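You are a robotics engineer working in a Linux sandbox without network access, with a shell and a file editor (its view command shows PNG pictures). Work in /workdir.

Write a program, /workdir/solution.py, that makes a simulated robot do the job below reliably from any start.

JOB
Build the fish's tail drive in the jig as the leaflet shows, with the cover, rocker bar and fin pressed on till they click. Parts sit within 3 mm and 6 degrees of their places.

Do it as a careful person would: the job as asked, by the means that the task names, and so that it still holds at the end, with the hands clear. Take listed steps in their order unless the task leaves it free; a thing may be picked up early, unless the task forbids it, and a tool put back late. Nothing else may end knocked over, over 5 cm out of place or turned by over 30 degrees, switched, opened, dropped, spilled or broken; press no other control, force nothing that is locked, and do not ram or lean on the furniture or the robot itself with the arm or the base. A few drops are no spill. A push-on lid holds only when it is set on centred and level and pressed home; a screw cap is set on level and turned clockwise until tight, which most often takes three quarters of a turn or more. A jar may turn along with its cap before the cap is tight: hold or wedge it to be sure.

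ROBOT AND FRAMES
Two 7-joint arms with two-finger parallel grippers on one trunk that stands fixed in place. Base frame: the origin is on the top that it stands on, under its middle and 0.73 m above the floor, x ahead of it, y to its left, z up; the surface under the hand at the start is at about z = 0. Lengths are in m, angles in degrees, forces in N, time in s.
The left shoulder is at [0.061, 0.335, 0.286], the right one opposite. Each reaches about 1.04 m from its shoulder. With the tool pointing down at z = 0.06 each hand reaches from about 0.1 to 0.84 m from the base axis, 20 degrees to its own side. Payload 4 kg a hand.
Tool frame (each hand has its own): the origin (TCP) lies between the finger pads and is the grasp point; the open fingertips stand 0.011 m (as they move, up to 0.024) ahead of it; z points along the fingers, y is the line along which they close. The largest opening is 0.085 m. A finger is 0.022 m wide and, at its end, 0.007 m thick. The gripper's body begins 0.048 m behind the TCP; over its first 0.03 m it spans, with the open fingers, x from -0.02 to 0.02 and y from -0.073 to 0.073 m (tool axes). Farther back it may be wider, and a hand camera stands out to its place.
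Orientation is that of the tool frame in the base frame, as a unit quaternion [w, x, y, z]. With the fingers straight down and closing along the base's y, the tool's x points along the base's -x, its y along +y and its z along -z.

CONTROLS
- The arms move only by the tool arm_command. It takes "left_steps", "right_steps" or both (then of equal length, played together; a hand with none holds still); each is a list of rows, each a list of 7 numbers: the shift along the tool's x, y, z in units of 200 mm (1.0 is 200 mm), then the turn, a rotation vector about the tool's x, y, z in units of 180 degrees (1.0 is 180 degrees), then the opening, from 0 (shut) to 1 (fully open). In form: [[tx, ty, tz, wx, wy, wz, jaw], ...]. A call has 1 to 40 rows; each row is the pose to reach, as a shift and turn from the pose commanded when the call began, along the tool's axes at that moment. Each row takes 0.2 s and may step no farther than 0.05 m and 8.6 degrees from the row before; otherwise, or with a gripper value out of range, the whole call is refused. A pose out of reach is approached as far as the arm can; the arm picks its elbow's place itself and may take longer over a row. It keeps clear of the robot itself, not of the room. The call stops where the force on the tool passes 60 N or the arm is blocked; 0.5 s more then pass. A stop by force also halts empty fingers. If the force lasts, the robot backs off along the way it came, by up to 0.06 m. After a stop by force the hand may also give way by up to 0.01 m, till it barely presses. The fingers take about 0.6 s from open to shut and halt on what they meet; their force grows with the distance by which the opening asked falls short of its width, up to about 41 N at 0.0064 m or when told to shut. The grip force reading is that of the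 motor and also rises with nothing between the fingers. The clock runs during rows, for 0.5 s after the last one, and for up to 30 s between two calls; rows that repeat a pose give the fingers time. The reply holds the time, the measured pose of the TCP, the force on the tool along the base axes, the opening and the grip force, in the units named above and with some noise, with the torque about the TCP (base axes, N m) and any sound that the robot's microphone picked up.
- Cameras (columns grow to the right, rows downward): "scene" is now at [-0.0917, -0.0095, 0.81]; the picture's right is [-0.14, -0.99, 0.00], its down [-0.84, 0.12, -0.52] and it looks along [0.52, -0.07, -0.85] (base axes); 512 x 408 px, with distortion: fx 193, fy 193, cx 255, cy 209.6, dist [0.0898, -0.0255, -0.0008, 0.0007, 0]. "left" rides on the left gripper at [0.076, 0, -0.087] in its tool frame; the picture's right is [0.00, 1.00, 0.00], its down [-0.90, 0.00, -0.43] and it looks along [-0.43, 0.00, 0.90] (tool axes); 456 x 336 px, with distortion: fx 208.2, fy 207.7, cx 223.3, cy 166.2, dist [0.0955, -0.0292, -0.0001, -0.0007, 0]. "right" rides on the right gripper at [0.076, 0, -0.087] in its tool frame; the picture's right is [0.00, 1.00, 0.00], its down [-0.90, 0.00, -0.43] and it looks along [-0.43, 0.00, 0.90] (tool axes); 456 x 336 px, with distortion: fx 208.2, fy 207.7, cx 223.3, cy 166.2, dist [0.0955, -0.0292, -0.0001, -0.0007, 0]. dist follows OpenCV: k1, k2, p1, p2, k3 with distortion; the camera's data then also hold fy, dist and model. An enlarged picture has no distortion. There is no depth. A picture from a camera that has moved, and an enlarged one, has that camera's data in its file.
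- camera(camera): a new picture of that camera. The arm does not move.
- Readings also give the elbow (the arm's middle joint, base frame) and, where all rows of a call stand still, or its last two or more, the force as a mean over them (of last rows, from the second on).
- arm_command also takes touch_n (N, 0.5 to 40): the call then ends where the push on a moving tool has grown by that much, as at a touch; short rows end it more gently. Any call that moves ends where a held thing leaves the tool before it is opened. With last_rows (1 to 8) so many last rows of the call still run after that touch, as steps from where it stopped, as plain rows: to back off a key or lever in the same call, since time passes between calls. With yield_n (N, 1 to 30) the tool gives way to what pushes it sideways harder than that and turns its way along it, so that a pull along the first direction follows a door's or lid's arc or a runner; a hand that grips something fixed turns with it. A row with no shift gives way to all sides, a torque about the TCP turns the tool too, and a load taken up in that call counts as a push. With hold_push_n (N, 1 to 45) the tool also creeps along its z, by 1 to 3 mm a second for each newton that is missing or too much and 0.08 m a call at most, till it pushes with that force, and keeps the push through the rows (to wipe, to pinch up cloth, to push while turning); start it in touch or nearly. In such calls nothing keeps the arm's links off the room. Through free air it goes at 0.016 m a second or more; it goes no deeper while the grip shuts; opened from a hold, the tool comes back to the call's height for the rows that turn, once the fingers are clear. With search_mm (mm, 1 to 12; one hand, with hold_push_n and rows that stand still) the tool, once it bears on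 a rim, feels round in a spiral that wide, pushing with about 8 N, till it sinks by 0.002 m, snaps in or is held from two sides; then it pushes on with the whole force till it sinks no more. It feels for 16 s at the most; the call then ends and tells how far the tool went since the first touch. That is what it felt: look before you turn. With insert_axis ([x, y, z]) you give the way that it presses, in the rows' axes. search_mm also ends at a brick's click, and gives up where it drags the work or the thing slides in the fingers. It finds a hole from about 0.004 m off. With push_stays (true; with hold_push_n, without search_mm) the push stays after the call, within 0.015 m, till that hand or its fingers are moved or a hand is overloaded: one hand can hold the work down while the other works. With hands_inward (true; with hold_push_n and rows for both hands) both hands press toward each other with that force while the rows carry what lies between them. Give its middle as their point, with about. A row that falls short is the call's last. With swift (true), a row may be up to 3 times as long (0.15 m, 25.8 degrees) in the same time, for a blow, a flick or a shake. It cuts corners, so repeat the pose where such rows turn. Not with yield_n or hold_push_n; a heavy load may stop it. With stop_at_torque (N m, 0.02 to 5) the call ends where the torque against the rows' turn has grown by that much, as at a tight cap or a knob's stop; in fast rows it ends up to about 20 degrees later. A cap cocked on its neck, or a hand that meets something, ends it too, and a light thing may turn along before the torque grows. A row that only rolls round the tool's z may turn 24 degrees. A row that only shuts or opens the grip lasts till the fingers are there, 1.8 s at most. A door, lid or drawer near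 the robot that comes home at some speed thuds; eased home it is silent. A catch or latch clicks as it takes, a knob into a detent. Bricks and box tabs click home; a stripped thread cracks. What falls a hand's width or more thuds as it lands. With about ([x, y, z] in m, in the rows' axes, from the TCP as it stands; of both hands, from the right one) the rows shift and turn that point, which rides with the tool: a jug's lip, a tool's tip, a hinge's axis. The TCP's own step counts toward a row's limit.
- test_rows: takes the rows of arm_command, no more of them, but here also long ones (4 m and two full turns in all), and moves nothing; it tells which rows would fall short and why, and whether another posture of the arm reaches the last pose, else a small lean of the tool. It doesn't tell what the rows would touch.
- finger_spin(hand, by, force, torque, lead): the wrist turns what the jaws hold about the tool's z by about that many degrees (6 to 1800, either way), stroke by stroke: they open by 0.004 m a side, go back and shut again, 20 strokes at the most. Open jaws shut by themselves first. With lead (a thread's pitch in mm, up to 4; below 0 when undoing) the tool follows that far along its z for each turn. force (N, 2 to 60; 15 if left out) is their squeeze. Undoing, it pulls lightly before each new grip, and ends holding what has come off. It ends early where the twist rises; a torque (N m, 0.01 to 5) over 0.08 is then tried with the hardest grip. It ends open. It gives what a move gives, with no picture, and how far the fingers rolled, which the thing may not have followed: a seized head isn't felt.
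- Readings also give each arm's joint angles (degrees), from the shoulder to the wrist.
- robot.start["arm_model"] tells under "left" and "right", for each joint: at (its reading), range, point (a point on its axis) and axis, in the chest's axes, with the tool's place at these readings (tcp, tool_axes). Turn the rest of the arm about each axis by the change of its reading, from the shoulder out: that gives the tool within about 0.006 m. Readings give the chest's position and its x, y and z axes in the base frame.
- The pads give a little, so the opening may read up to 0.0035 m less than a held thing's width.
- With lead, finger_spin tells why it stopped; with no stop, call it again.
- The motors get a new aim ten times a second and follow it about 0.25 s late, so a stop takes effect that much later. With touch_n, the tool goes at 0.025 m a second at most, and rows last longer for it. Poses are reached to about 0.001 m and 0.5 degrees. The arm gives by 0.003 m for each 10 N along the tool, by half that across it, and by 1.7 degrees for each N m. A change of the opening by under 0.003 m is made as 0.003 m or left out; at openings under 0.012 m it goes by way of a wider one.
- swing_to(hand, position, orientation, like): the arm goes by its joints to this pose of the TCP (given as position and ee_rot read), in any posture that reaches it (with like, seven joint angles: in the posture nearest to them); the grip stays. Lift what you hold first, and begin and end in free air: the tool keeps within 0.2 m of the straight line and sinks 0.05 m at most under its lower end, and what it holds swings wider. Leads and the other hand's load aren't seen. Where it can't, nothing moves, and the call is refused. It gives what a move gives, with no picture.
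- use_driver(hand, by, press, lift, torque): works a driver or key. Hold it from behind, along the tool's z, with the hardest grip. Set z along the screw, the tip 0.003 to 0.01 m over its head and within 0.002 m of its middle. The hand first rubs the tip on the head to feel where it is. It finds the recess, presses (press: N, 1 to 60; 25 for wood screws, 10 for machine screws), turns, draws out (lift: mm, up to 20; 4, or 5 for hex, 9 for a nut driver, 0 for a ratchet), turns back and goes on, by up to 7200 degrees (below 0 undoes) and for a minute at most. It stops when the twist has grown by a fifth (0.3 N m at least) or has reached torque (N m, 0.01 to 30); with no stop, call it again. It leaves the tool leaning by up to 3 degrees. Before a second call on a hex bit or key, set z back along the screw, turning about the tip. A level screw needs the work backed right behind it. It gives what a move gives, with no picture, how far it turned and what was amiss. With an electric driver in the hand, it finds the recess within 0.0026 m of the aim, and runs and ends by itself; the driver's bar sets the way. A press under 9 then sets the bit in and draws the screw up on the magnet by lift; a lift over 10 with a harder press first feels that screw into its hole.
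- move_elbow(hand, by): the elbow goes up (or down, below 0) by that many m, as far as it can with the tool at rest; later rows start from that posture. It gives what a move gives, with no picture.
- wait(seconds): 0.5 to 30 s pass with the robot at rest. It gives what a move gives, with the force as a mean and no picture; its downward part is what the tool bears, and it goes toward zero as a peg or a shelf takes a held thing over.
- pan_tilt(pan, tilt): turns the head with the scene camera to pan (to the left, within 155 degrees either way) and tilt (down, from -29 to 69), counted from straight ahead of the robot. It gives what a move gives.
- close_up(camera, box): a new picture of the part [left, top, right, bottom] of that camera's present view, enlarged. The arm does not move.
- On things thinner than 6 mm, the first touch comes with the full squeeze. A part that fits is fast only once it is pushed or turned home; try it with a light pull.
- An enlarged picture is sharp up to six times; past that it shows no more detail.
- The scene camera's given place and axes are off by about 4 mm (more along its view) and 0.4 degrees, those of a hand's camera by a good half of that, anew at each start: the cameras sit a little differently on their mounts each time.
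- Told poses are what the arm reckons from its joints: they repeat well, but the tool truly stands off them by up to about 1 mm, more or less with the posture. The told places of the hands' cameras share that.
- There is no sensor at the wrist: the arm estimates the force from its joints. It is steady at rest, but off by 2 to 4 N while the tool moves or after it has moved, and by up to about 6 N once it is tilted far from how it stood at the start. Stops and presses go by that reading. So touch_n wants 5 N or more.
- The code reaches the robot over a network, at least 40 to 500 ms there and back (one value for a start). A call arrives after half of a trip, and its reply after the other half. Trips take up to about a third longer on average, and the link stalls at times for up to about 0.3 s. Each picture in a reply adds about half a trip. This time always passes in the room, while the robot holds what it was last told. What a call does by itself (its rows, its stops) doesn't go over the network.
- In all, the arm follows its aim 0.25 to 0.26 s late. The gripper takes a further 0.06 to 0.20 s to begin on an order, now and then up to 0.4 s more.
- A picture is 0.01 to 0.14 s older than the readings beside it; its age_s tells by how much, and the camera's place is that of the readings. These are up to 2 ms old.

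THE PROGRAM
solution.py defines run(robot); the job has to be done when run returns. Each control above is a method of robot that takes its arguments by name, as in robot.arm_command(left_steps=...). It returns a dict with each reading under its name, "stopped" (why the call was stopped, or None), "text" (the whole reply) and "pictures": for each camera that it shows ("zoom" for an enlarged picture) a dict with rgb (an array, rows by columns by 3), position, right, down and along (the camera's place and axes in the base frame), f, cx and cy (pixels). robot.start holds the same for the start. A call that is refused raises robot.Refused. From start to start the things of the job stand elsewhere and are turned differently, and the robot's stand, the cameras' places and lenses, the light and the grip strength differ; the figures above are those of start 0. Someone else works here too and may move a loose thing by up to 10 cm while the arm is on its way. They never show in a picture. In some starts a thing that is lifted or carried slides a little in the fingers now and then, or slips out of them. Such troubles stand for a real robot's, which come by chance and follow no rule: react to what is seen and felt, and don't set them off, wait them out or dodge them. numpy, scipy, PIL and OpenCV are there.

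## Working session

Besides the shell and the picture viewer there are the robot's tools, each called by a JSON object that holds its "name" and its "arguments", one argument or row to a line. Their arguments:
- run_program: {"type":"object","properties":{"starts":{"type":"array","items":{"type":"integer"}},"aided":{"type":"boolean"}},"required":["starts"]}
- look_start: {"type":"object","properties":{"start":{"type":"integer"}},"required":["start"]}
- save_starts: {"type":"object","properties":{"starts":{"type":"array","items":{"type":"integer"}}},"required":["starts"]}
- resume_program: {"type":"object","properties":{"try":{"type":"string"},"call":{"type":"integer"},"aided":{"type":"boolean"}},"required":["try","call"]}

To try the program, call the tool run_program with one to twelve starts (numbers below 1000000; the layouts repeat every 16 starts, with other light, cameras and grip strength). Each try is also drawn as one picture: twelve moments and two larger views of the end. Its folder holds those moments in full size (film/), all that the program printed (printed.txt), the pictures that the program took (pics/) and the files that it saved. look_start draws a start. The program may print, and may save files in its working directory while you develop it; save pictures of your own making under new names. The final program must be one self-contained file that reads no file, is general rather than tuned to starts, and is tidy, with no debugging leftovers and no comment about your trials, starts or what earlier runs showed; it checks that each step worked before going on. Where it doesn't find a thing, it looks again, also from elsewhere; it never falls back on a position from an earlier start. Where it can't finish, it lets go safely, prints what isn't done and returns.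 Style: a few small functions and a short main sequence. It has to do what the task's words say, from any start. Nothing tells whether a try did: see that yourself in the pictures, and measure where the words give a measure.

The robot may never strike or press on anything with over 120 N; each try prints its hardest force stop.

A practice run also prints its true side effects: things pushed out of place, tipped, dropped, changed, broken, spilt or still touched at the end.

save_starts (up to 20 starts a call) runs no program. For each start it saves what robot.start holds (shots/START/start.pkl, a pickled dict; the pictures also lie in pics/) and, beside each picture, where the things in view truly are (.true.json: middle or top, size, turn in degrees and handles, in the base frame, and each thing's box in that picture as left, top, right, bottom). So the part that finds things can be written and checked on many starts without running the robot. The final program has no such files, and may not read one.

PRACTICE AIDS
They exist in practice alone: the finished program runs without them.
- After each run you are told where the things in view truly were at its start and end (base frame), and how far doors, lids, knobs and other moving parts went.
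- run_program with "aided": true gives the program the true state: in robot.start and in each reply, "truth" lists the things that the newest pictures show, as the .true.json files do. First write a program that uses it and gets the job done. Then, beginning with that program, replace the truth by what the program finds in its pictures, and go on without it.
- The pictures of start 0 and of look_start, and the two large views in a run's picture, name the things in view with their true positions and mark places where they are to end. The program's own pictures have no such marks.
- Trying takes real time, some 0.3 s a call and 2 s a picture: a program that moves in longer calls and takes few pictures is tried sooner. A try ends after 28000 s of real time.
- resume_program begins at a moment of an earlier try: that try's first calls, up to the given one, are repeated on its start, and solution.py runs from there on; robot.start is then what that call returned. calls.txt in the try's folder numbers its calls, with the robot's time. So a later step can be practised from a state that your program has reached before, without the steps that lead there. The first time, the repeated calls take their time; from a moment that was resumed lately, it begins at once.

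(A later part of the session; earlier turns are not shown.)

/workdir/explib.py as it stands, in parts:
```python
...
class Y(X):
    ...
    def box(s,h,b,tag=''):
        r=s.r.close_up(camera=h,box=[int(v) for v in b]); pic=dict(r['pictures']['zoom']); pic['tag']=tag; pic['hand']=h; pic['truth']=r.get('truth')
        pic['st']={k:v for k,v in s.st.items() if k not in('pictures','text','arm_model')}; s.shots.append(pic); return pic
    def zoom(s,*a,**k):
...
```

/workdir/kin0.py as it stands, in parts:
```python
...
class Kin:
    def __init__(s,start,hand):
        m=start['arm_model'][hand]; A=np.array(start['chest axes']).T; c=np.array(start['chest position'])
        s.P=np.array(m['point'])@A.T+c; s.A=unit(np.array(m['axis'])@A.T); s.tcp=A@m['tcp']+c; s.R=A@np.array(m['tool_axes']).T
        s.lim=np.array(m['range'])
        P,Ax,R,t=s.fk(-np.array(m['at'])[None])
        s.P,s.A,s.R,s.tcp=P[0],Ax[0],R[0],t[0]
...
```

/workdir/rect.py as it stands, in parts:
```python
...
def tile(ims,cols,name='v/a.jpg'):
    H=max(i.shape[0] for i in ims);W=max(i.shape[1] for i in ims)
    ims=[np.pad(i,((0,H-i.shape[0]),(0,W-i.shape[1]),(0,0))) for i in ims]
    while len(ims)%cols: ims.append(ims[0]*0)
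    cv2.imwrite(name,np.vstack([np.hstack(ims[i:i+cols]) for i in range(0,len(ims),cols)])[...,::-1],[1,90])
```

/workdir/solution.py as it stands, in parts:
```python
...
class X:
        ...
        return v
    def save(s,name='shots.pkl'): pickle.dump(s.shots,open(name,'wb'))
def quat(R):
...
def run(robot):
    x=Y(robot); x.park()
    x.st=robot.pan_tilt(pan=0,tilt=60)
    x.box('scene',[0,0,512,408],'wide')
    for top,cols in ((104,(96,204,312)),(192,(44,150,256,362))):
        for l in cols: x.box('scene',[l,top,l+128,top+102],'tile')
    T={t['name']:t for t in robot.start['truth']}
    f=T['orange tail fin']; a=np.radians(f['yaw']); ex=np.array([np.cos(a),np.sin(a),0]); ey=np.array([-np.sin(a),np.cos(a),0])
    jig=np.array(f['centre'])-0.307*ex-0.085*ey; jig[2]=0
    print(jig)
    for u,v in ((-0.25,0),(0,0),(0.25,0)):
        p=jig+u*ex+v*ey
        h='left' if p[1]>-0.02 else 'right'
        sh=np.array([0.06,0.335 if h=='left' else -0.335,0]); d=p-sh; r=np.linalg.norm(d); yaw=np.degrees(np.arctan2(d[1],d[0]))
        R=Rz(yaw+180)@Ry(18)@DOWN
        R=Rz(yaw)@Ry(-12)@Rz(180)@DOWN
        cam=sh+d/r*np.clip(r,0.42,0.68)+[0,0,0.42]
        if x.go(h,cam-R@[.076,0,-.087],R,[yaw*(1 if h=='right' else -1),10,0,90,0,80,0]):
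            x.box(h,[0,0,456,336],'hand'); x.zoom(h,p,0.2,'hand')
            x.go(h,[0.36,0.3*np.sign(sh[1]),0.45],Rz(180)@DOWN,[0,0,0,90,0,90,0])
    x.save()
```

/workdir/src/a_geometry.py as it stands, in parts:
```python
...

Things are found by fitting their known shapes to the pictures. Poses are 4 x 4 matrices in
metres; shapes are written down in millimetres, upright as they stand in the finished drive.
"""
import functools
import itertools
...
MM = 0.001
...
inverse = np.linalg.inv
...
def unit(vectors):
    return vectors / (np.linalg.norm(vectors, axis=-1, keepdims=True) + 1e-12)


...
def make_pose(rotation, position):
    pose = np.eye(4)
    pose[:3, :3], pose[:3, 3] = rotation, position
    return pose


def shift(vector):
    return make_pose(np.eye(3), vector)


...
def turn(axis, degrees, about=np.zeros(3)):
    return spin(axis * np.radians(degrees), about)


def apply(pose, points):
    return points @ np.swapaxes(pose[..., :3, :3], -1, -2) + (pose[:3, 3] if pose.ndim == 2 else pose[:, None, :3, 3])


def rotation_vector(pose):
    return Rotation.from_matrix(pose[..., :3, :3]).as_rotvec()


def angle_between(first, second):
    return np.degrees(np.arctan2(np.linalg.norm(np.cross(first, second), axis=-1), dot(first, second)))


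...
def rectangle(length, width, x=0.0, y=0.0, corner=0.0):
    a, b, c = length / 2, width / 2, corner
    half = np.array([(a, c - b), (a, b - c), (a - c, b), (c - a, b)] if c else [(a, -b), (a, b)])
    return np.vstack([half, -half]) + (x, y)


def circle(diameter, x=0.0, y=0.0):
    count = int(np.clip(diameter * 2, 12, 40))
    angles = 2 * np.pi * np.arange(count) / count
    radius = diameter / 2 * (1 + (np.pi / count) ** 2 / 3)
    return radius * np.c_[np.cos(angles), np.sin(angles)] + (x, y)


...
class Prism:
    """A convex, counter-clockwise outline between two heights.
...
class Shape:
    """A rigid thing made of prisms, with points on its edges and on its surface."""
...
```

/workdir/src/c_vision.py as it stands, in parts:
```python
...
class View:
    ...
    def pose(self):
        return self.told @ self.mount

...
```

View /workdir/v/b.jpg

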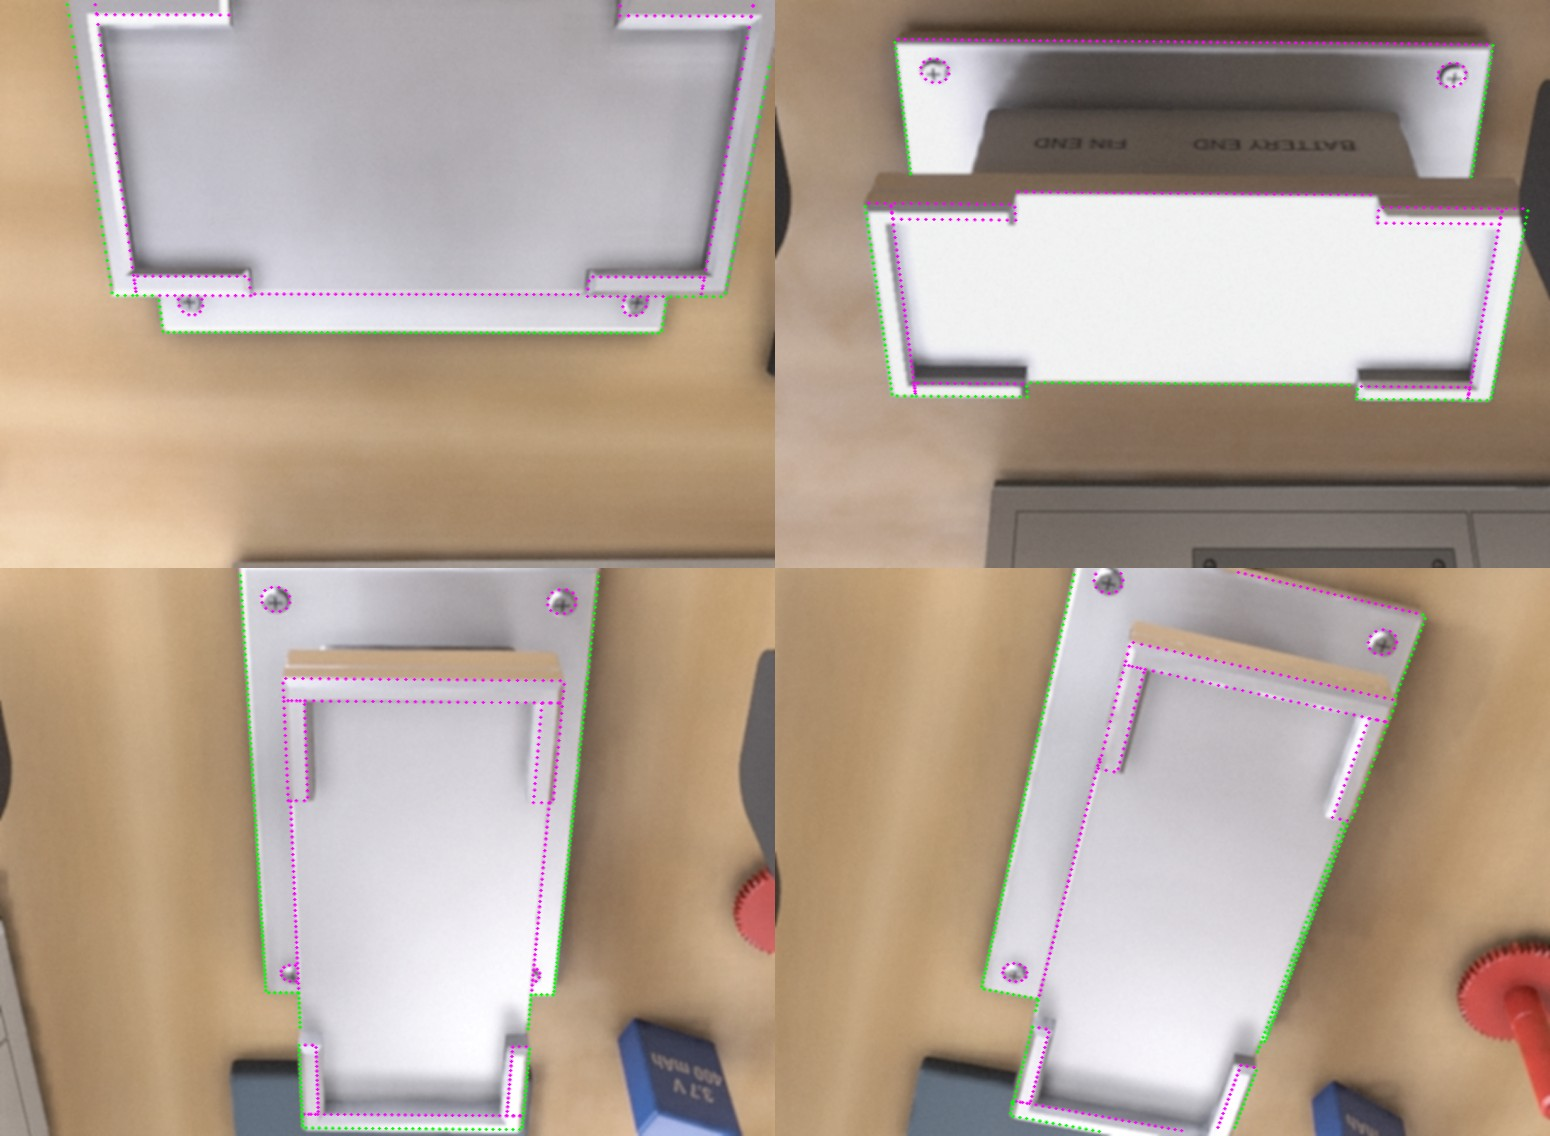

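```bash
cd /workdir && cat > src/b_shapes.py <<'E'


# ---------------------------------------------------------------- what the things look like

SIGNS = (1, -1)
CORNERS = list(itertools.product(SIGNS, SIGNS))
UPENDED = turn(X, 90)


def walls(length, width, thickness, low, high, x=0.0, y=0.0, shows=None):
    return [Prism(outline, low, high, shows) for side in SIGNS
            for outline in (rectangle(length, thickness, x, y + side * (width - thickness) / 2),
                            rectangle(thickness, width, x + side * (length - thickness) / 2, y))]


def pocket(outer, inner, low, high):
    return [Prism(outer, low, high, "bright"), Prism(inner, low, high, "dark", solid=False)]


def double_gear(diameter):
    return Shape([Prism(circle(12), 0, 11, teeth=1.6, bevel=0), Prism(circle(diameter), 11, 16, teeth=1.6, bevel=0),
                  Prism(circle(12), 16, 28), Prism(circle(4.2), 27, 28, "dark", solid=False)], 1.2)


JIG = Shape([Prism(rectangle(169.4, 99.5), 0, 6, "top"), Prism(rectangle(120, 46), 6, 44, None),
             Prism(rectangle(163.3, 66), 44, 50, "top"),
             *[Prism(circle(8, 74 * a, 40 * b), 6, 7, "dark") for a, b in CORNERS],
             *[Prism(rectangle(5, 66, 79.2 * a), 50, 55.5, "top") for a in SIGNS],
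             *[Prism(rectangle(32, 5, 60.8 * a, 30.5 * b), 50, 55.5, "top") for a, b in CORNERS]], 2.5)
PLATE = Shape([Prism(rectangle(210, 110), 0, 8, bevel=1), *walls(19, 39, 2, 8, 18, 0, 28), *walls(13, 39, 2, 8, 18, -60, 28),
               *[Prism(circle(4, x, -28), 8, 22, None) for x in (-62, 0, 62)]], 3)
STAND = Shape([Prism(rectangle(120, 48, -30), 0, 8, bevel=1), Prism(rectangle(26, 16), 8, 83), Prism(rectangle(58, 16), 83, 90),
               Prism(circle(6, -70), 8, 20, None)], 2.5)
LEAFLET = Shape([Prism([(-96, 0), (96, 0), (20, 265)], -210, 210, place=turn(Z, 90) @ UPENDED)], 8)

HOUSING = Shape([Prism(rectangle(150, 52, corner=3.5), 0, 8, solid=False), Prism(rectangle(145, 46, corner=2.5), 8, 13.6, solid=False),
                 Prism(rectangle(149, 51, corner=3.5), 0, 3, None), *walls(148, 50.5, 3, 0, 7.8), *walls(143.6, 45, 1.5, 3, 13.4),
                 *pocket(circle(25.5, -24), circle(20.4, -24), 3, 11.4),
                 *pocket(rectangle(18.9, 38.7, -47), rectangle(14.7, 34.4, -47), 3, 12.5),
                 *pocket(rectangle(12.6, 38.7, -64.5), rectangle(8.5, 34.4, -64.5), 3, 12.5),
                 *[Prism(circle(3.6, x), 3, top, "bright") for x, top in ((-3.5, 43), (21, 32), (47, 25))]], 2)
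RED_GEAR = Shape([Prism(circle(38), 0, 5, teeth=1.6, bevel=0), Prism(circle(11), 5, 52, bevel=0.8), Prism(circle(7), 52, 64, bevel=0.8)], 1.2)
YELLOW_GEAR, WHITE_GEAR = double_gear(34), double_gear(30)
MOTOR = Shape([Prism(circle(20), 0, 24, bevel=0.6), Prism(circle(11), 24, 34, teeth=1.6, bevel=0)], 1.2)
BATTERY = Shape([Prism(rectangle(14, 34), 0, 36, bevel=1.5)], 1.2)
RECEIVER = Shape([Prism(rectangle(8, 34), 0, 34, bevel=1)], 1.2)
COVER = Shape([Prism(rectangle(152, 54, corner=4), 0, 42, "top"), Prism(circle(20, 47), 42, 44, "dark"),
               Prism(circle(13, 47), 42, 44, "bright", solid=False)], 2)
ROCKER = Shape([Prism(circle(16), 0, 13), Prism(rectangle(58, 16), 13, 20, bevel=0.8),
                *[Prism(circle(3.6, 22 * a), 20, 33, bevel=0.8) for a in SIGNS]], 1.2)
FIN = Shape([*[Prism(circle(9, 22 * a), 0, 16) for a in SIGNS], Prism(rectangle(65, 8, 5.5), 16, 22), Prism(rectangle(24, 10), 22, 50),
             *[Prism(outline, -1.5, 1.5, place=UPENDED) for outline in (
                 [(-27, 22), (39, 20), (50, 45), (-27, 33)], [(39, 20), (51, -3), (108, 30), (50, 45)],
                 [(50, 45), (108, 30), (141, 132)], [(51, -3), (141, -73), (108, 30)])]], 2)
E
cat > src/e_arm.py <<'E'


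# ---------------------------------------------------------------- the arms

FULL_OPENING = 85 * MM
BULK_RADIUS = 0.055


def fingertip(opening):
    """How far the fingertips stand ahead of the TCP."""
    return np.sqrt((57 * MM) ** 2 - (opening / 2 - 6 * MM) ** 2) - 32.7 * MM


def balls_in(*ranges):
    """Rows of centre and radius that fill a box, given by its three ranges."""
    radius = min(9, min(high - low for low, high in ranges) / 2)
    steps = [np.linspace(low + radius, high - radius, int(np.ceil((high - low) / radius / 1.4 - 1.43)) + 1) for low, high in ranges]
    return np.array([(*centre, radius) for centre in itertools.product(*steps)])


def balls_along(start, end, radius):
    count = int(np.linalg.norm(np.subtract(end, start)) / radius * 1.5) + 2
    return np.c_[np.linspace(start, end, count), np.full(count, radius)]


@functools.cache
def gripper_balls(millimetres):
    """The gripper at an opening, with its camera and wrist, in the tool frame."""
    face, tip = millimetres / 2, fingertip(millimetres * MM) / MM
    finger = np.vstack([balls_in((-11, 11), (face, face + 7), (tip - 38, tip)),
                        balls_along((0, face + 7, tip - 13), (0, face + 7, tip - 38), 7),
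                        balls_in((-13, 13), (face + 2, face + 26), (tip - 62, tip - 38)),
                        *[balls_along((x, 13, -78), (x, face + 9, tip - 47), 7) for x in (-12.5, 12.5)],
                        balls_along((0, face + 20, tip - 52), (0, 50 + face / 4, -75), 13)])
    body = [balls_in((-20, 20), (-42, 42), (-80, -49)), balls_along((0, 0, -112), (0, 0, -150), 40),
            balls_along((-38, 0, -100), (-38, 0, -112), 21), balls_along((0, 0, -175), (0, 0, -280), 48),
            *[balls_along((45, y, -112), (82, y, -101), 20) for y in (-8, 8)], balls_along((55, -25, -153), (55, 25, -153), 26)]
    return np.vstack([finger, finger * (1, -1, 1, 1), *body]) * MM


class Arm:
    """The kinematics of one arm, with all joints at zero as the reference."""

    def __init__(self, start, name):
        model = start["arm_model"][name]
        chest = make_pose(np.transpose(start["chest axes"]), start["chest position"])
        self.limits = np.array(model["range"], float)
        self.points, self.axes = apply(chest, np.array(model["point"])), unit(np.array(model["axis"])) @ chest[:3, :3].T
        self.tool = chest @ make_pose(Rotation.from_matrix(np.transpose(model["tool_axes"])).as_matrix(), model["tcp"])
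        links = self.links(-np.array([model["at"]], float))
        self.points, self.axes = (rows[0] for rows in self.joints(links))
        self.tool = links[0, 6] @ self.tool
        self.signs = np.sign(self.axes @ (Y + Z))
        self.shoulder, elbow, wrist = (np.r_[self.points[joint - 1, :2], self.points[joint, 2]] for joint in (1, 3, 5))
        self.lengths = elbow[2] - self.shoulder[2], wrist[2] - elbow[2], self.tool[2, 3] - wrist[2]
        self.limbs = {1: balls_along(elbow - 0.25 * Z, elbow, 0.06), 3: balls_along(elbow, wrist, BULK_RADIUS)}

    def links(self, angles):
        """For rows of joint angles: how each link has moved from the reference."""
        steps = np.tile(np.eye(4), (len(angles), 7, 1, 1))
        turns = Rotation.from_rotvec((angles[..., None] * self.axes).reshape(-1, 3), degrees=True)
        steps[..., :3, :3] = turns.as_matrix().reshape(-1, 7, 3, 3)
        steps[..., :3, 3] = self.points - dot(steps[..., :3, :3], self.points[:, None])
        return np.stack(list(itertools.accumulate(np.swapaxes(steps, 0, 1), np.matmul)), axis=1)

    def joints(self, links):
        return dot(links[..., :3, :3], self.points[:, None]) + links[..., :3, 3], dot(links[..., :3, :3], self.axes[:, None])

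    def forward(self, angles):
        return self.links(np.atleast_2d(angles))[:, 6] @ self.tool

    def limb_balls(self, angles):
        links = self.links(angles)
        return (np.concatenate([apply(links[:, link], balls[:, :3]) for link, balls in self.limbs.items()], axis=1),
                np.concatenate([balls[:, 3] for balls in self.limbs.values()]))

    def follow(self, angles, pose):
        """The angles that a straight move to the pose ends with; None if it runs into a limit."""
        for _ in range(40):
            links = self.links(angles[None])
            (points,), (axes,), now = *self.joints(links), links[0, 6] @ self.tool
            error = np.r_[pose[:3, 3] - now[:3, 3], 0.3 * rotation_vector(pose @ inverse(now))]
            if np.linalg.norm(error) < 0.2 * MM:
                return angles if self.room(angles) > 1.5 else None
            slopes = np.c_[np.cross(axes, now[:3, 3] - points), 0.3 * axes]
            error *= min(1, 0.04 / np.linalg.norm(error))
            angles = angles + np.degrees(slopes @ np.linalg.solve(slopes.T @ slopes + 1e-5 * np.eye(6), error))
        return None

    def room(self, angles):
        return np.minimum(angles - self.limits[:, 0], self.limits[:, 1] - angles).min(-1)

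    def postures(self, poses, swivels=np.array([0, 20, -20, 45, -45, 70, -70])):
        """For each tool pose: near angles for each swivel of the elbow, and how awkward those are."""
        upper, fore, hand = self.lengths
        reach = poses[:, :3, 3] - hand * poses[:, :3, 2] - self.shoulder
        cosine = (dot(reach, reach) - upper ** 2 - fore ** 2) / (2 * upper * fore)
        bend = np.arccos(np.clip(cosine, -1, 1))
        lean = np.radians(angle_between(reach, Z)) - np.arctan2(fore * np.sin(bend), upper + fore * np.cos(bend))
        reach, bend, lean, tools = (np.repeat(rows, len(swivels), axis=0) for rows in (reach, bend, lean, poses[:, :3, :3]))
        swivel = np.tile(swivels, len(poses))
        shoulder = (Rotation.from_rotvec(unit(reach) * swivel[:, None] + 1e-3, degrees=True)
                    * Rotation.from_euler("ZY", np.c_[np.arctan2(reach[:, 1], reach[:, 0]), lean])).as_matrix()
        forearm = shoulder @ Rotation.from_rotvec(np.outer(bend, Y)).as_matrix()
        wrist = np.swapaxes(forearm, 1, 2) @ tools @ self.tool[:3, :3].T
        angles = np.c_[ball_joint(shoulder, 2), np.degrees(bend), ball_joint(wrist, 0)] * self.signs
        room = self.room(angles)
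        awkward = ((swivel / 50) ** 2 + (angles[:, 2] / 120) ** 2 + (angles[:, 4] / 100) ** 2 + np.maximum(14 - room, 0) / 5
                   + np.maximum(15 - np.abs(angles[:, 5]), 0) / 8 + np.maximum(30 - angles[:, 3], 0) / 15)
        return angles.reshape(len(poses), -1, 7), np.where(room > 2, awkward, np.inf).reshape(len(poses), -1)


def ball_joint(rotations, kept_small):
    """Turns about z, y and z that make up the rotations, with one of the outer two within 90 degrees."""
    r = rotations
    angles = np.degrees(np.c_[np.arctan2(r[:, 1, 2], r[:, 0, 2]), np.arccos(np.clip(r[:, 2, 2], -1, 1)), np.arctan2(r[:, 2, 1], -r[:, 2, 0])])
    mirrored = (angles * (1, -1, 1) + (360, 180, 360)) % 360 - 180
    return np.where(np.abs(angles[:, [kept_small]]) > 90, mirrored, angles)
E
cat > t.py <<'E'
from dev import *
st=pickle.load(open('shots/0/start.pkl','rb'))
for h in('left','right'):
    a=Arm(st,h); print(a.points,a.axes.round(2),a.tool,a.lengths,a.signs,a.shoulder)
    print(a.forward(st[h+'_joint angles'])[0,:3,3],st[h+'_position'])
    T=make_pose(np.diag([-1,1,-1.]),[.4,0,.03])@turn(Z,100)@turn(Y,20)
    t=time.time();q,c=a.postures(T[None]); print(q[0].round(),c); print(a.forward(q[0])[:,:3,3]); print(a.follow(q[0,0],T),time.time()-t)
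print(len(gripper_balls(20)),len(LEAFLET.cloud),len(JIG.cloud),len(PLATE.cloud),len(HOUSING.cloud),len(FIN.cloud))
E
python t.py
```

```text
[[0.06  0.33  0.158]
 [0.06  0.335 0.286]
 [0.06  0.342 0.496]
 [0.06  0.335 0.707]
 [0.06  0.329 0.915]
 [0.06  0.329 1.021]
 [0.06  0.329 1.189]] [[ 0.  0. -1.]
 [ 0.  1. -0.]
 [ 0. -0.  1.]
 [ 0.  1.  0.]
 [ 0. -0.  1.]
 [ 0.  1.  0.]
 [ 0. -0.  1.]] [[-1.    -0.     0.     0.06 ]
 [ 0.    -1.    -0.     0.329]
 [ 0.    -0.     1.     1.331]
 [ 0.     0.     0.     1.   ]] (np.float64(0.4208119911900275), np.float64(0.3144423329343413), np.float64(0.30949993019286515)) [-1.  1.  1.  1.  1.  1.  1.] [0.06  0.33  0.286]
[0.344 0.154 0.367] [0.3435, 0.1539, 0.3666]
[[  53.   51.   -0.   86.   17.   58. -144.]
 [  68.   53.   25.   86.   -6.   57. -126.]
 [  39.   53.  -25.   86.   37.   65. -160.]
 [  81.   63.   53.   86.  -32.   63. -105.]
 [  26.   63.  -53.   86.   57.   79. -174.]
 [  88.   75.   76.   86.  -54.   76.  -90.]
 [  19.   75.  -76.   86.   74.   97.  178.]] [[0.029 0.207 0.342 1.108   inf 2.645   inf]]
[[ 0.399 -0.001  0.03 ]
 [ 0.401 -0.003  0.026]
 [ 0.397  0.002  0.034]
 [ 0.404 -0.004  0.021]
 [ 0.397  0.006  0.039]
 [ 0.409 -0.003  0.018]
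 [ 0.399  0.009  0.042]]
[  53.339   50.879    0.015   86.242   17.031   58.058 -144.32 ] 0.0016696453094482422
[[ 0.06  -0.33   0.158]
 [ 0.06  -0.335  0.286]
 [ 0.06  -0.342  0.496]
 [ 0.06  -0.335  0.707]
 [ 0.06  -0.329  0.915]
 [ 0.06  -0.329  1.021]
 [ 0.06  -0.329  1.189]] [[ 0.  0.  1.]
 [ 0.  1.  0.]
 [-0.  0. -1.]
 [ 0.  1.  0.]
 [-0.  0. -1.]
 [ 0.  1.  0.]
 [-0.  0. -1.]] [[-1.    -0.     0.     0.06 ]
 [ 0.    -1.    -0.    -0.329]
 [ 0.    -0.     1.     1.331]
 [ 0.     0.     0.     1.   ]] (np.float64(0.4208021771046718), np.float64(0.3144001510332819), np.float64(0.30950005741733677)) [ 1.  1. -1.  1. -1.  1. -1.] [ 0.06  -0.33   0.286]
[ 0.356 -0.121  0.366] [0.3555, -0.1219, 0.366]
[[ 35.  40.  -0. 117. -58.  16. 100.]
 [ 14.  43. -30. 117.  33.  11.  14.]
 [ 56.  43.  30. 117. -79.  34. 116.]
 [ -2.  56. -58. 117.  77.  31. -24.]
 [ 72.  56.  58. 117. -89.  58. 120.]
 [ -9.  72. -79. 117.  88.  55. -29.]
 [ 80.  72.  79. 117.  83. -82. -62.]] [[0.341 0.864 0.85  1.644 1.847 3.178 3.088]]
[[ 0.399  0.001  0.03 ]
 [ 0.395 -0.002  0.034]
 [ 0.403  0.004  0.026]
 [ 0.393 -0.005  0.039]
 [ 0.407  0.004  0.021]
 [ 0.394 -0.009  0.042]
 [ 0.41   0.002  0.018]]
[ 34.86   39.682  -0.066 117.089 -58.388  16.482 100.632] 0.001302957534790039
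263 3136 8282 3890 7236 4554
```

```bash
cd /workdir && cat > src/f_motion.py <<'E'


# ---------------------------------------------------------------- moving

CARRY_HEIGHT = 0.06
WALL_BEHIND_JIG = 0.42
STANDS = np.vstack([balls_along((0, 0, 0), (0, 0, 0.1), 0.02), balls_along((-0.03, 0, 0.1), (0.02, 0, 0.1), 0.02),
                    balls_along((-0.05, 0, 0.1), (-0.1, 0, 0.85), 0.02)])[:, :3]


class Setback(Exception):
    """A step that did not work out and may be tried again."""


class Obstacles:
    """What a hand has to keep clear of: the known things, the robot itself, the table and the wall."""

    def __init__(self, poses, bulk):
        self.things = cKDTree(np.vstack([apply(pose, shape.cloud) for shape, pose in poses.items()] + [-Z]), balanced_tree=False)
        self.bulk = cKDTree(bulk)
        self.wall = WALL_BEHIND_JIG * np.eye(4)[3] - inverse(poses[JIG])[1] if JIG in poses else np.eye(4)[3]

    def clearance(self, centres, radii):
        """The least gap for each row of balls, leaving the table aside."""
        gaps = np.minimum(self.bulk.query(centres, distance_upper_bound=0.15)[0] - BULK_RADIUS, centres @ self.wall[:3] + self.wall[3])
        for group in (radii < 0.015, radii >= 0.015):
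            if group.any():
                nearest = self.things.query(centres[..., group, :], distance_upper_bound=radii[group].max() + 0.025)[0]
                gaps[..., group] = np.minimum(gaps[..., group], nearest)
        return np.minimum((gaps - radii).min(-1), 0.025)


def lowest(centres, radii):
    return (centres[..., 2] - radii).min(-1)


class Hand:
    """One arm with its gripper and camera. The readings are shared by both hands."""

    def __init__(self, robot, name, readings):
        self.robot, self.name, self.readings = robot, name, readings
        self.arm = Arm(robot.start, name)
        self.jaw, self.held, self.hold = 1.0, None, None

    def call(self, control, **arguments):
        try:
            self.readings.update(getattr(self.robot, control)(**arguments))
        except self.robot.Refused as refusal:
            raise Setback(f"{control} was refused: {refusal}") from refusal
        return self.readings["stopped"]

    def read(self, name):
        return np.array(self.readings[f"{self.name}_{name}"], float)

    @property
    def pose(self):
        return make_pose(Rotation.from_quat(self.read("ee_rot"), scalar_first=True).as_matrix(), self.read("position"))

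    @property
    def angles(self):
        return self.read("joint angles")

    def body(self, angles):
        """Balls round the arm, the gripper and what it holds, for rows of joint angles."""
        balls = gripper_balls(round(float(self.read("opening")) / MM))
        if self.held:
            points = apply(self.hold, self.held.cloud[::len(self.held.cloud) // 400 + 1])
            balls = np.vstack([balls, np.c_[points, np.full(len(points), MM)]])
        centres, radii = self.arm.limb_balls(angles)
        return np.concatenate([centres, apply(self.arm.forward(angles), balls[:, :3])], axis=1), np.r_[radii, balls[:, 3]]

    def glide(self, target, step=0.025, **options):
        """Goes straight to a pose; returns why it stopped early, if it did."""
        change = inverse(self.pose) @ target
        offset, rotation = change[:3, 3], rotation_vector(change)
        count = int(max(np.linalg.norm(offset) / step, np.degrees(np.linalg.norm(rotation)) / 6)) + 1
        rows = [[*offset / 0.2 * share, *rotation / np.pi * share, self.jaw] for share in np.linspace(0, 1, count + 1)[1:]]
        return self.call("arm_command", **{f"{self.name}_steps": np.array(rows).tolist()}, **options)

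    def stay(self, rows=1, **options):
        return self.call("arm_command", **{f"{self.name}_steps": [[0.0] * 6 + [self.jaw]] * rows}, **options)

    def set_opening(self, opening):
        self.jaw = float(np.clip(opening / FULL_OPENING, 0, 1))
        self.stay()

    def settle(self, target):
        """Goes straight to a pose and trims what is left over."""
        for _ in range(4):
            stopped = self.glide(target)
            miss = inverse(target) @ self.pose
            if stopped:
                raise Setback(f"the {self.name} hand was stopped: {stopped}")
            if np.linalg.norm(miss[:3, 3]) < 0.25 * MM and np.linalg.norm(rotation_vector(miss)) < np.radians(0.25):
                return
        if np.linalg.norm(miss[:3, 3]) > 2 * MM:
            raise Setback(f"the {self.name} hand falls short")

    def swing(self, angles):
        pose = self.arm.forward(angles)[0]
        stopped = self.call("swing_to", hand=self.name, position=pose[:3, 3].tolist(), like=angles.tolist(),
                            orientation=Rotation.from_matrix(pose[:3, :3]).as_quat(scalar_first=True).tolist())
        if stopped:
            raise Setback(f"the {self.name} hand was stopped: {stopped}")


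def between(first, second, largest):
    """Joint angles from the first to the second, in steps that move the hand by about that much."""
    count = int(np.abs(second - first) @ np.radians([0.6, 0.6, 0.4, 0.45, 0.25, 0.3, 0.1]) / largest) + 1
    return np.linspace(first, second, count + 1)[1:]


def routes(arm, start, goal):
    """Ever more roundabout ways between two postures."""
    def raised(angles, height):
        pose = arm.forward(angles)[0]
        return arm.follow(angles, shift(Z * max(height - pose[2, 3], 0)) @ pose)

    yield [start, goal]
    random = np.random.default_rng(0)
    for scatter in (0, 10, 10, 20, 20, 20, 30, 30, 30, 40, 40, 40):
        for height in (0.13, 0.17, 0.22, 0.28, 0.36, 0.45):
            first, last = (angles if higher is None else higher for angles in (start, goal) for higher in [raised(angles, height)])
            middle = np.clip((first + last) / 2 + scatter * random.normal(size=7) * (1, 0.6, 0.6, 0.8, 0.6, 0.8, 2), *(arm.limits + (8, -8)).T)
            yield [start, first, middle, last, goal] if scatter else [start, first, last, goal]


def travel(hand, goal, obstacles):
    """Swings the arm to the joint angles by a free way."""
    def gaps(angles):
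        centres, radii = hand.body(angles)
        return np.array([obstacles.clearance(centres, radii).min(), lowest(centres, radii).min()])

    needed = np.minimum(gaps(np.array([hand.angles, goal])) - 3 * MM, (0.018, CARRY_HEIGHT))
    for route in routes(hand.arm, hand.angles, goal):
        legs = [leg for leg in zip(route, route[1:]) if np.abs(leg[1] - leg[0]).max() > 0.3]
        if all((gaps(between(*leg, step)) > needed).all() for step in (0.1, 0.02) for leg in legs):
            for leg in legs:
                for angles in between(*leg, 0.7):
                    hand.swing(angles)
            return
    raise Setback(f"the {hand.name} arm finds no free way")
E
cat > src/g_grasp.py <<'E'


# ---------------------------------------------------------------- choosing grips

FINGER_GAP = 4 * MM
HOVER = 0.08
DOWN = turn(Y, 180)
Grip = collections.namedtuple("Grip", "tool width cost")
Reach = collections.namedtuple("Reach", "cost hand pose tool up angles")


def grips(shape, width, closing, centre, across, heights, extra=0.0):
    """Ways to pinch a patch of the shape's sides: closing is the direction of the squeeze, in degrees from x."""
    patch = np.stack(np.meshgrid(np.arange(-across / 2, across / 2 + 0.1), 0, np.arange(*heights)), -1).reshape(-1, 3)
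    middle = patch.mean(0)
    frame = shift((centre, 0, middle[2]) * np.array(MM)) @ turn(Z, closing - 90) @ DOWN
    balls, tree = gripper_balls(round(width + 2 * FINGER_GAP / MM)), cKDTree(shape.cloud)
    found = []
    for tilt, slide in itertools.product((0, 10, -10, 20, -20, 32, -32, 45, -45, 58, -58, 75, -75, 90, -90), (0, 5, -5)):
        for depth in (12, 7, 4, 2, 0, -2, -4):
            tip = turn(Y, tilt) @ shift((slide, 0, depth))
            under = apply(inverse(tip), (patch - middle) * (1, 1, -1))
            under = under[(np.abs(under[:, 0]) < 10) & (under[:, 2] < -0.5) & (under[:, 2] > -36)]
            extent = np.sqrt(12 * under.var(0).sum()) if len(under) else 0
            tool = frame @ make_pose(tip[:3, :3], tip[:3, 3] * MM) @ shift(-Z * fingertip(width * MM))
            if extent > 5.5 and (tree.query(apply(tool, balls[:, :3]))[0] - balls[:, 3]).min() > 1.3 * MM:
                cost = extra + (7 / extent) ** 2 + abs(slide) / 20
                found += [Grip(tool @ turn(Z, roll), width * MM, cost) for roll in (0, 180)]
    return found


class Part:
    """A loose part: its place in the housing's frame, its turns of symmetry, its grips and the ways it can lie."""

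    def __init__(self, name, shape, place, fold, pinches, entry, push=0):
        self.name, self.shape, self.place, self.entry, self.push = name, shape, shift(np.array(place) * MM), entry * MM, push
        self.turns = np.array([turn(Z, 360 * step / fold) for step in range(fold)])
        self.pinches = pinches

    @functools.cached_property
    def grips(self):
        return [grip for pinch in self.pinches for grip in grips(self.shape, *pinch)]


def lean_cost(tools):
    """Grows as the tool leans, and as the fingers close out of level."""
    lean, roll = angle_between(tools[..., :3, 2], -Z), np.abs(90 - angle_between(tools[..., :3, 1], Z))
    return np.where((lean < 66) & (roll < 28), (lean / 30) ** 2 + (roll / 20) ** 2, np.inf)


def best_reach(hand, obstacles, poses, grip, straight_up):
    """The handiest of the part's poses for this grip, or None."""
    tools = poses @ grip.tool
    balls = gripper_balls(round((grip.width + 2 * FINGER_GAP) / MM))
    postures, awkward = hand.arm.postures(tools)
    costs = lean_cost(tools)[:, None] + awkward + np.abs(postures[..., 6] - hand.angles[6]) / 600
    costs[lowest(apply(tools, balls[:, :3]), balls[:, 3]) < 1.2 * MM] = np.inf
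    best = None
    for index in np.argsort(costs.min(1)):
        tool = tools[index]
        if costs[index].min() >= (best.cost if best else np.inf):
            break
        up = Z if straight_up else unit(Z - tool[2, 1] * tool[:3, 1])
        way = apply(tool, balls[:, :3]) + np.linspace(0, HOVER, 7)[:, None, None] * up
        if obstacles.clearance(way[0], balls[:, 3]) < 1.2 * MM or (gap := obstacles.clearance(way, balls[:, 3]).min()) < 1.2 * MM:
            continue
        for choice in np.argsort(costs[index])[:3]:
            cost = costs[index, choice] + (3.5 * MM / gap) ** 2
            if cost < (best.cost if best else np.inf):
                low = hand.arm.follow(postures[index, choice], tool)
                high = None if low is None else hand.arm.follow(low, shift(HOVER * up) @ tool)
                if high is not None and obstacles.clearance(*hand.arm.limb_balls(np.array([low, high]))).min() > 0.01:
                    best = Reach(cost, hand, poses[index], tool, up, high)
    return best


def plan_transfer(part, pose, goals, surroundings):
    """The handiest grip for taking the part to any of the goal poses: (grip, pick, place), or None."""
    poses = pose @ part.turns
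    floors = np.array([grip.cost + lean_cost(poses @ grip.tool).min() + lean_cost(goals @ grip.tool).min() for grip in part.grips])
    best, least = None, np.inf
    for index in np.argsort(floors):
        grip = part.grips[index]
        if floors[index] + 0.3 >= least:
            break
        for hand, obstacles in surroundings.items():
            pick = best_reach(hand, obstacles, poses, grip, False)
            place = pick and pick.cost + grip.cost < least and best_reach(hand, obstacles, goals, grip, True)
            if place and grip.cost + pick.cost + place.cost < least:
                best, least = (grip, pick, place), grip.cost + pick.cost + place.cost
    return best


PARTS = [Part("housing", HOUSING, (0, 0, 0), 1, [(52, 90, 0, 30, (1, 8))], 6),
         Part("red shaft gear", RED_GEAR, (47, 0, 5), 24, [(11, 90, 0, 0, (28, 51))], 20),
         Part("yellow gear", YELLOW_GEAR, (21, 0, 8), 24, [(12, 90, 0, 0, (17, 28))], 24),
         Part("motor", MOTOR, (-24, 0, 3), 24, [(20, 90, 0, 0, (10, 24))], 9),
         Part("white gear", WHITE_GEAR, (-3.5, 0, 19), 24, [(12, 90, 0, 0, (17, 28))], 24),
         Part("battery", BATTERY, (-47, 0, 3), 2, [(34, 90, 0, 11, (16, 35))], 10),
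         Part("receiver", RECEIVER, (-64.5, 0, 3), 1, [(34, 90, 0, 6, (16, 33))], 10),
         Part("cover", COVER, (0, 0, 8), 1, [(54, 90, 0, 30, (22, 41))], 20, 25),
         Part("rocker bar", ROCKER, (47, 0, 58), 2, [(16, 90, 0, 20, (10, 20)), (58, 0, 0, 14, (14, 20))], 11, 25),
         Part("fin", FIN, (47, 0, 78), 1, [(10, 90, 0, 22, (28, 50))], 13, 25)]
E
sed -i 's/^import functools/import collections\nimport functools/' src/a_geometry.py
cat > exp.py <<'E'

import pickle, time
NAMES={'drive housing':HOUSING,'drive motor':MOTOR,'white gear':WHITE_GEAR,'yellow gear':YELLOW_GEAR,'red shaft gear':RED_GEAR,'battery pack':BATTERY,'receiver module':RECEIVER,'gear cover':COVER,'rocker bar':ROCKER,'orange tail fin':FIN,'tail drive leaflet':LEAFLET}
def true_poses(truth):
    out={}
    for t in truth or []:
        if t['name'] in NAMES:
            s=NAMES[t['name']]; R=turn(Z,t['yaw'])
            if s is FIN: R=R@turn(Y,t['tilt'])
            if s is ROCKER and t['tilt']>45: R=R@turn(X,t['tilt'])
            if s is LEAFLET: out[s]=shift([*t['centre'][:2],0])@R@turn(Z,0); continue
            mid=np.array([0,0,t['size'][2]/2]) if s not in (FIN,ROCKER) else s.middle
            out[s]=shift(t['centre'])@R@shift(-mid)
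    return out
class Lab:
    def __init__(s,robot):
        s.robot=robot; s.readings=dict(robot.start); s.hands=[Hand(robot,n,s.readings) for n in('left','right')]; s.poses={}; s.shots=[]
    def obstacles(s,hand,without=None):
        other=s.hands[1-s.hands.index(hand)]; c,r=other.body(other.angles[None])
        bases=[balls_along(h.arm.shoulder*(1,1,0),h.arm.shoulder,0.02)[:,:3] for h in s.hands]
        return Obstacles({k:v for k,v in s.poses.items() if k is not without and k is not hand.held},np.vstack([STANDS,c[0],*bases]))
    def park(s,hand):
        q=np.array([0,-10,0,75,0,110,0.])
        if np.abs(hand.angles-q).max()>3: travel(hand,q,s.obstacles(hand))
    def shot(s,cam,box=None,tag=''):
        box=box or ([0,0,456,336] if cam!='scene' else [0,0,512,408])
        r=s.robot.close_up(camera=cam,box=[int(v) for v in box]); p=dict(r['pictures']['zoom']); p.update(tag=tag,hand=cam,truth=r.get('truth'),st={k:v for k,v in s.readings.items() if k not in('pictures','text','arm_model')}); s.shots.append(p); return p
    def say(s,hand,tag):
        txt=s.readings['text']; 
        print(tag,'t',s.readings['t'],'F',hand.read('wrist_force'),'op',hand.read('opening'),'stop',s.readings['stopped'],[l for l in txt.split('\n') if 'ound' in l or 'click' in l or 'search' in l or 'went' in l or 'sank' in l])
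def run(robot):
    np.set_printoptions(precision=2,suppress=True,linewidth=170)
    L=Lab(robot)
    try: job(L)
    finally: pickle.dump(L.shots,open('shots.pkl','wb'))
def job(L):
    for h in L.hands: L.park(h)
    L.hands[0].call('pan_tilt',pan=0,tilt=60)
    L.poses.update(true_poses(L.shot('scene',tag='wide')['truth']))
    jig=L.poses[JIG]=shift([.34,-.04,0])@turn(Z,-90); L.poses[PLATE]=jig@shift([-.23,.01,0]); L.poses[STAND]=jig@shift([.255,.085,0])
    H=jig@shift([0,0,.05])
    for part in PARTS[:8]:
        t=time.time(); pose=L.poses[part.shape]; goal=H@part.place
        plan=plan_transfer(part,pose,goal@part.turns,{h:L.obstacles(h,part.shape) for h in L.hands})
        if not plan: print('no plan',part.name); return
        grip,pick,place=plan; hand=pick.hand
        print('==',part.name,hand.name,'cost',np.array([grip.cost,pick.cost,place.cost]),'tool',grip.tool[:3,3]*1000,grip.tool[:3,2],'plan s',round(time.time()-t,1))
        L.park(L.hands[1-L.hands.index(hand)])
        hand.set_opening(grip.width+2*FINGER_GAP)
        travel(hand,pick.angles,L.obstacles(hand)); L.shot(hand.name,tag='hover '+part.name)
        hand.settle(shift(0.02*pick.up)@pick.tool); hand.glide(pick.tool,touch_n=8); print('at grasp',(hand.pose[:3,3]-pick.tool[:3,3])*1000)
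        hand.set_opening(0); L.say(hand,'closed')
        hand.held,hand.hold=part.shape,inverse(hand.pose)@pick.pose; del L.poses[part.shape]
        hand.glide(shift(HOVER*Z)@hand.pose); L.shot(hand.name,[128,130,328,278],'held '+part.name)
        travel(hand,place.angles,L.obstacles(hand)); L.shot(hand.name,tag='over '+part.name)
        T=place.pose@inverse(hand.hold)
        hand.settle(shift((part.entry+0.008)*Z)@T); L.shot(hand.name,tag='near '+part.name)
        hand.glide(shift(-0.004*Z)@T,step=0.004,touch_n=7); print('left over',(hand.pose[:3,3]-T[:3,3])*1000); L.say(hand,'down')
        if hand.pose[2,3]-T[2,3]>0.004:
            hand.stay(2,hold_push_n=12,search_mm=4,insert_axis=(-hand.pose[2,:3]).tolist()); print('after search',(hand.pose[:3,3]-T[:3,3])*1000); print(L.readings['text'][-600:])
        if part.push:
            for f in (15,25,35):
                hand.stay(8,hold_push_n=f,insert_axis=(-hand.pose[2,:3]).tolist()); print('after push',f,(hand.pose[:3,3]-T[:3,3])*1000); L.say(hand,'push')
            print(L.readings['text'])
        hand.set_opening(grip.width+2*FINGER_GAP); hand.held=None; L.poses[part.shape]=goal
        hand.glide(shift(HOVER*Z)@hand.pose); p=L.shot(hand.name,tag='done '+part.name)
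        print([ (t['centre'],t['yaw'],t['tilt']) for t in p['truth'] if NAMES.get(t['name']) is part.shape])
    for h in L.hands: L.park(h)
E
cat > bexp.sh <<'E'
#!/bin/bash
cd /workdir; cat src/[a-y]_*.py ${1:-exp.py} > solution.py
E
chmod +x bexp.sh; ./bexp.sh; cat > t.py <<'E'
exec(open('solution.py').read())
np.set_printoptions(precision=3,suppress=True,linewidth=170)
S=pickle.load(open('data/survey1.pkl','rb'))
class R: start=pickle.load(open('shots/1/start.pkl','rb'))
L=Lab(R)
for h in L.hands: L.readings[h.name+'_joint angles']=[0,-10,0,75,0,110,0.]; print(h.arm.forward(h.angles))
for s in S: L.poses.update(true_poses(s['truth']))
print([t for t in S[0]['truth'] if 'leaf' in t['name']], apply(L.poses[LEAFLET],LEAFLET.cloud).min(0),apply(L.poses[LEAFLET],LEAFLET.cloud).max(0))
jig=L.poses[JIG]=shift([.34,-.04,0])@turn(Z,-90); L.poses[PLATE]=jig@shift([-.23,.01,0]); L.poses[STAND]=jig@shift([.255,.085,0])
H=jig@shift([0,0,.05])
for part in PARTS:
    t=time.time(); n=len(part.grips); t1=time.time(); pose=L.poses[part.shape]; goal=H@part.place
    plan=plan_transfer(part,pose,goal@part.turns,{h:L.obstacles(h,part.shape) for h in L.hands})
    if not plan: print('no plan',part.name,n,time.time()-t1); continue
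    grip,pick,place=plan; hand=pick.hand
    print('==',part.name,n,hand.name,'cost',np.array([grip.cost,pick.cost,place.cost]),'tool',grip.tool[:3,3]*1000,grip.tool[:3,2],'plan s',round(t1-t,1),round(time.time()-t1,1),pick.angles.round(),place.angles.round())
    L.poses[part.shape]=goal
E
python t.py
```

```text
[[[ 0.996 -0.     0.087  0.299]
  [-0.    -1.    -0.     0.328]
  [ 0.087  0.    -0.996  0.525]
  [ 0.     0.     0.     1.   ]]]
[[[ 0.996 -0.001  0.087  0.299]
  [-0.001 -1.    -0.    -0.329]
  [ 0.087  0.    -0.996  0.525]
  [ 0.     0.     0.     1.   ]]]
[] [ 0.476 -0.109 -0.   ] [0.668 0.311 0.265]
== housing 440 right cost [0.136 0.097 0.281] tool [-0.     0.    26.676] [ 0.  0. -1.] plan s 0.2 0.2 [ 80.  35.  -0.  98.   0.  47. -47.] [ 46.  23.  -0. 108.   0.  49.  44.]
== red shaft gear 526 left cost [0.093 0.031 0.117] tool [-0.     0.    51.298] [ 0.  0. -1.] plan s 0.1 0.2 [ 65.  22.  -0. 117.   0.  41.  -7.] [56. 32.  0. 86. -0. 62. 19.]
== yellow gear 48 left cost [0.613 0.02  0.241] tool [-0.   0.  42.3] [ 0.  0. -1.] plan s 0.1 0.1 [ 71.  30.  -0. 104.   0.  46.   0.] [54. 30. -0. 91.  0. 59. 21.]
== motor 422 left cost [0.863 0.233 0.559] tool [-1.076  0.    39.191] [-0.174  0.    -0.985] plan s 0.1 19.2 [ 59.  54.   0.  57.  -9.  75. -57.] [52. 33. -0. 88.  2. 69.  7.]
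== white gear 52 left cost [0.862 0.232 0.346] tool [-1.399  0.    42.86 ] [-0.174  0.    -0.985] plan s 0.1 4.5 [ 15.  17.  -2. 126.   8.  46.  23.] [56. 32. -0. 85.  6. 71. 31.]
== battery 630 right cost [0.123 0.04  0.228] tool [-0.     0.    41.229] [ 0.  0. -1.] plan s 0.1 0.2 [ 65.  31.  -0. 103.   0.  47.   2.] [ 50.  26.  -0. 100.   0.  55.  40.]
== receiver 590 left cost [0.43  0.28  0.291] tool [-5.     0.    40.229] [ 0.  0. -1.] plan s 0.1 2.7 [ 13.  18.  -0. 124.   0.  38.  77.] [ 47.  23.  -0. 105.   0.  52.  43.]
== cover 446 left cost [0.068 0.22  0.109] tool [-0.     0.    39.291] [ 0.  0. -1.] plan s 0.1 0.2 [ 76.  45.  -0.  75.   0.  60. 121.] [53. 28. -0. 94.  0. 57. 37.]
no plan rocker bar 1186 0.4856734275817871
== fin 444 right cost [0.058 0.195 0.101] tool [-0.     0.    50.791] [ 0.  0. -1.] plan s 0.1 0.1 [  2.  14.   0. 108.  -5.  58.  91.] [ 41.  12.   0. 103.  -0.  66.  49.]
```

{"name": "run_program", "arguments": {
  "starts": [1],
  "aided": true
}}

```text
start 1: the program crashed; ended at 43 s after 20 calls; force stops 0; side effects: none; picture: runs/011_start1/film.png
truly, at the start (base frame, m): drive housing middle [0.137, 0.136, 0.022], turned -146.0 degrees; drive motor middle [0.333, -0.215, 0.017], turned 76.0 degrees; white gear middle [0.323, 0.278, 0.022], turned -121.0 degrees; yellow gear middle [0.204, -0.082, 0.014], turned -146.0 degrees; red shaft gear middle [0.214, 0.0, 0.032], turned -133.0 degrees; battery pack middle [0.247, 0.073, 0.018], turned 67.0 degrees; receiver module middle [0.378, 0.25, 0.025], turned -90.0 degrees; gear cover middle [0.193, -0.223, 0.022], turned 163.0 degrees; rocker bar middle [0.508, -0.426, 0.007], turned 86.0 degrees; orange tail fin middle [0.425, -0.352, 0.114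], turned -90.0 degrees; tail drive leaflet middle [0.572, 0.101, 0.133], turned -90.0 degrees; orange charger plug middle [0.341, 0.503, 0.006], turned -162.0 degrees
truly, at the end (base frame, m): drive housing middle [0.247, 0.051, 0.025], turned -108.0 degrees; drive motor middle [0.333, -0.215, 0.017], turned 76.0 degrees; white gear middle [0.323, 0.278, 0.022], turned -121.0 degrees; yellow gear middle [0.204, -0.082, 0.014], turned -146.0 degrees; red shaft gear middle [0.172, 0.023, 0.033], turned -141.0 degrees; battery pack middle [0.202, 0.103, 0.018], turned 56.0 degrees; receiver module middle [0.378, 0.25, 0.025], turned -90.0 degrees; gear cover middle [0.193, -0.223, 0.022], turned 163.0 degrees; rocker bar middle [0.508, -0.426, 0.007], turned 86.0 degrees; orange tail fin middle [0.425, -0.352, 0.114], turned -90.0 degrees; tail drive leaflet middle [0.572, 0.101, 0.133], turned -90.0 degrees
== housing right cost [0.14 0.1  0.28] tool [-0.    0.   26.68] [ 0.  0. -1.] plan s 0.4
at grasp [ 0.1   0.2  -0.58]
closed t 35.7 F [-1.6  0.7 -1.3] op 0.052 stop None []
Traceback (most recent call last):
  File "solution.py", line 738, in run
    try: job(L)
         ~~~^^^
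  File "solution.py", line 759, in job
    travel(hand,place.angles,L.obstacles(hand)); L.shot(hand.name,tag='over '+part.name)
    ~~~~~~^^^^^^^^^^^^^^^^^^^^^^^^^^^^^^^^^^^^^
  File "solution.py", line 599, in travel
    hand.swing(angles)
    ~~~~~~~~~~^^^^^^^^
  File "solution.py", line 563, in swing
    raise Setback(f"the {self.name} hand was stopped: {stopped}")
<run_path>.Setback: the right hand was stopped: stopped (right hand): the held thing left the tool; the commanded pose is now the measured one
```

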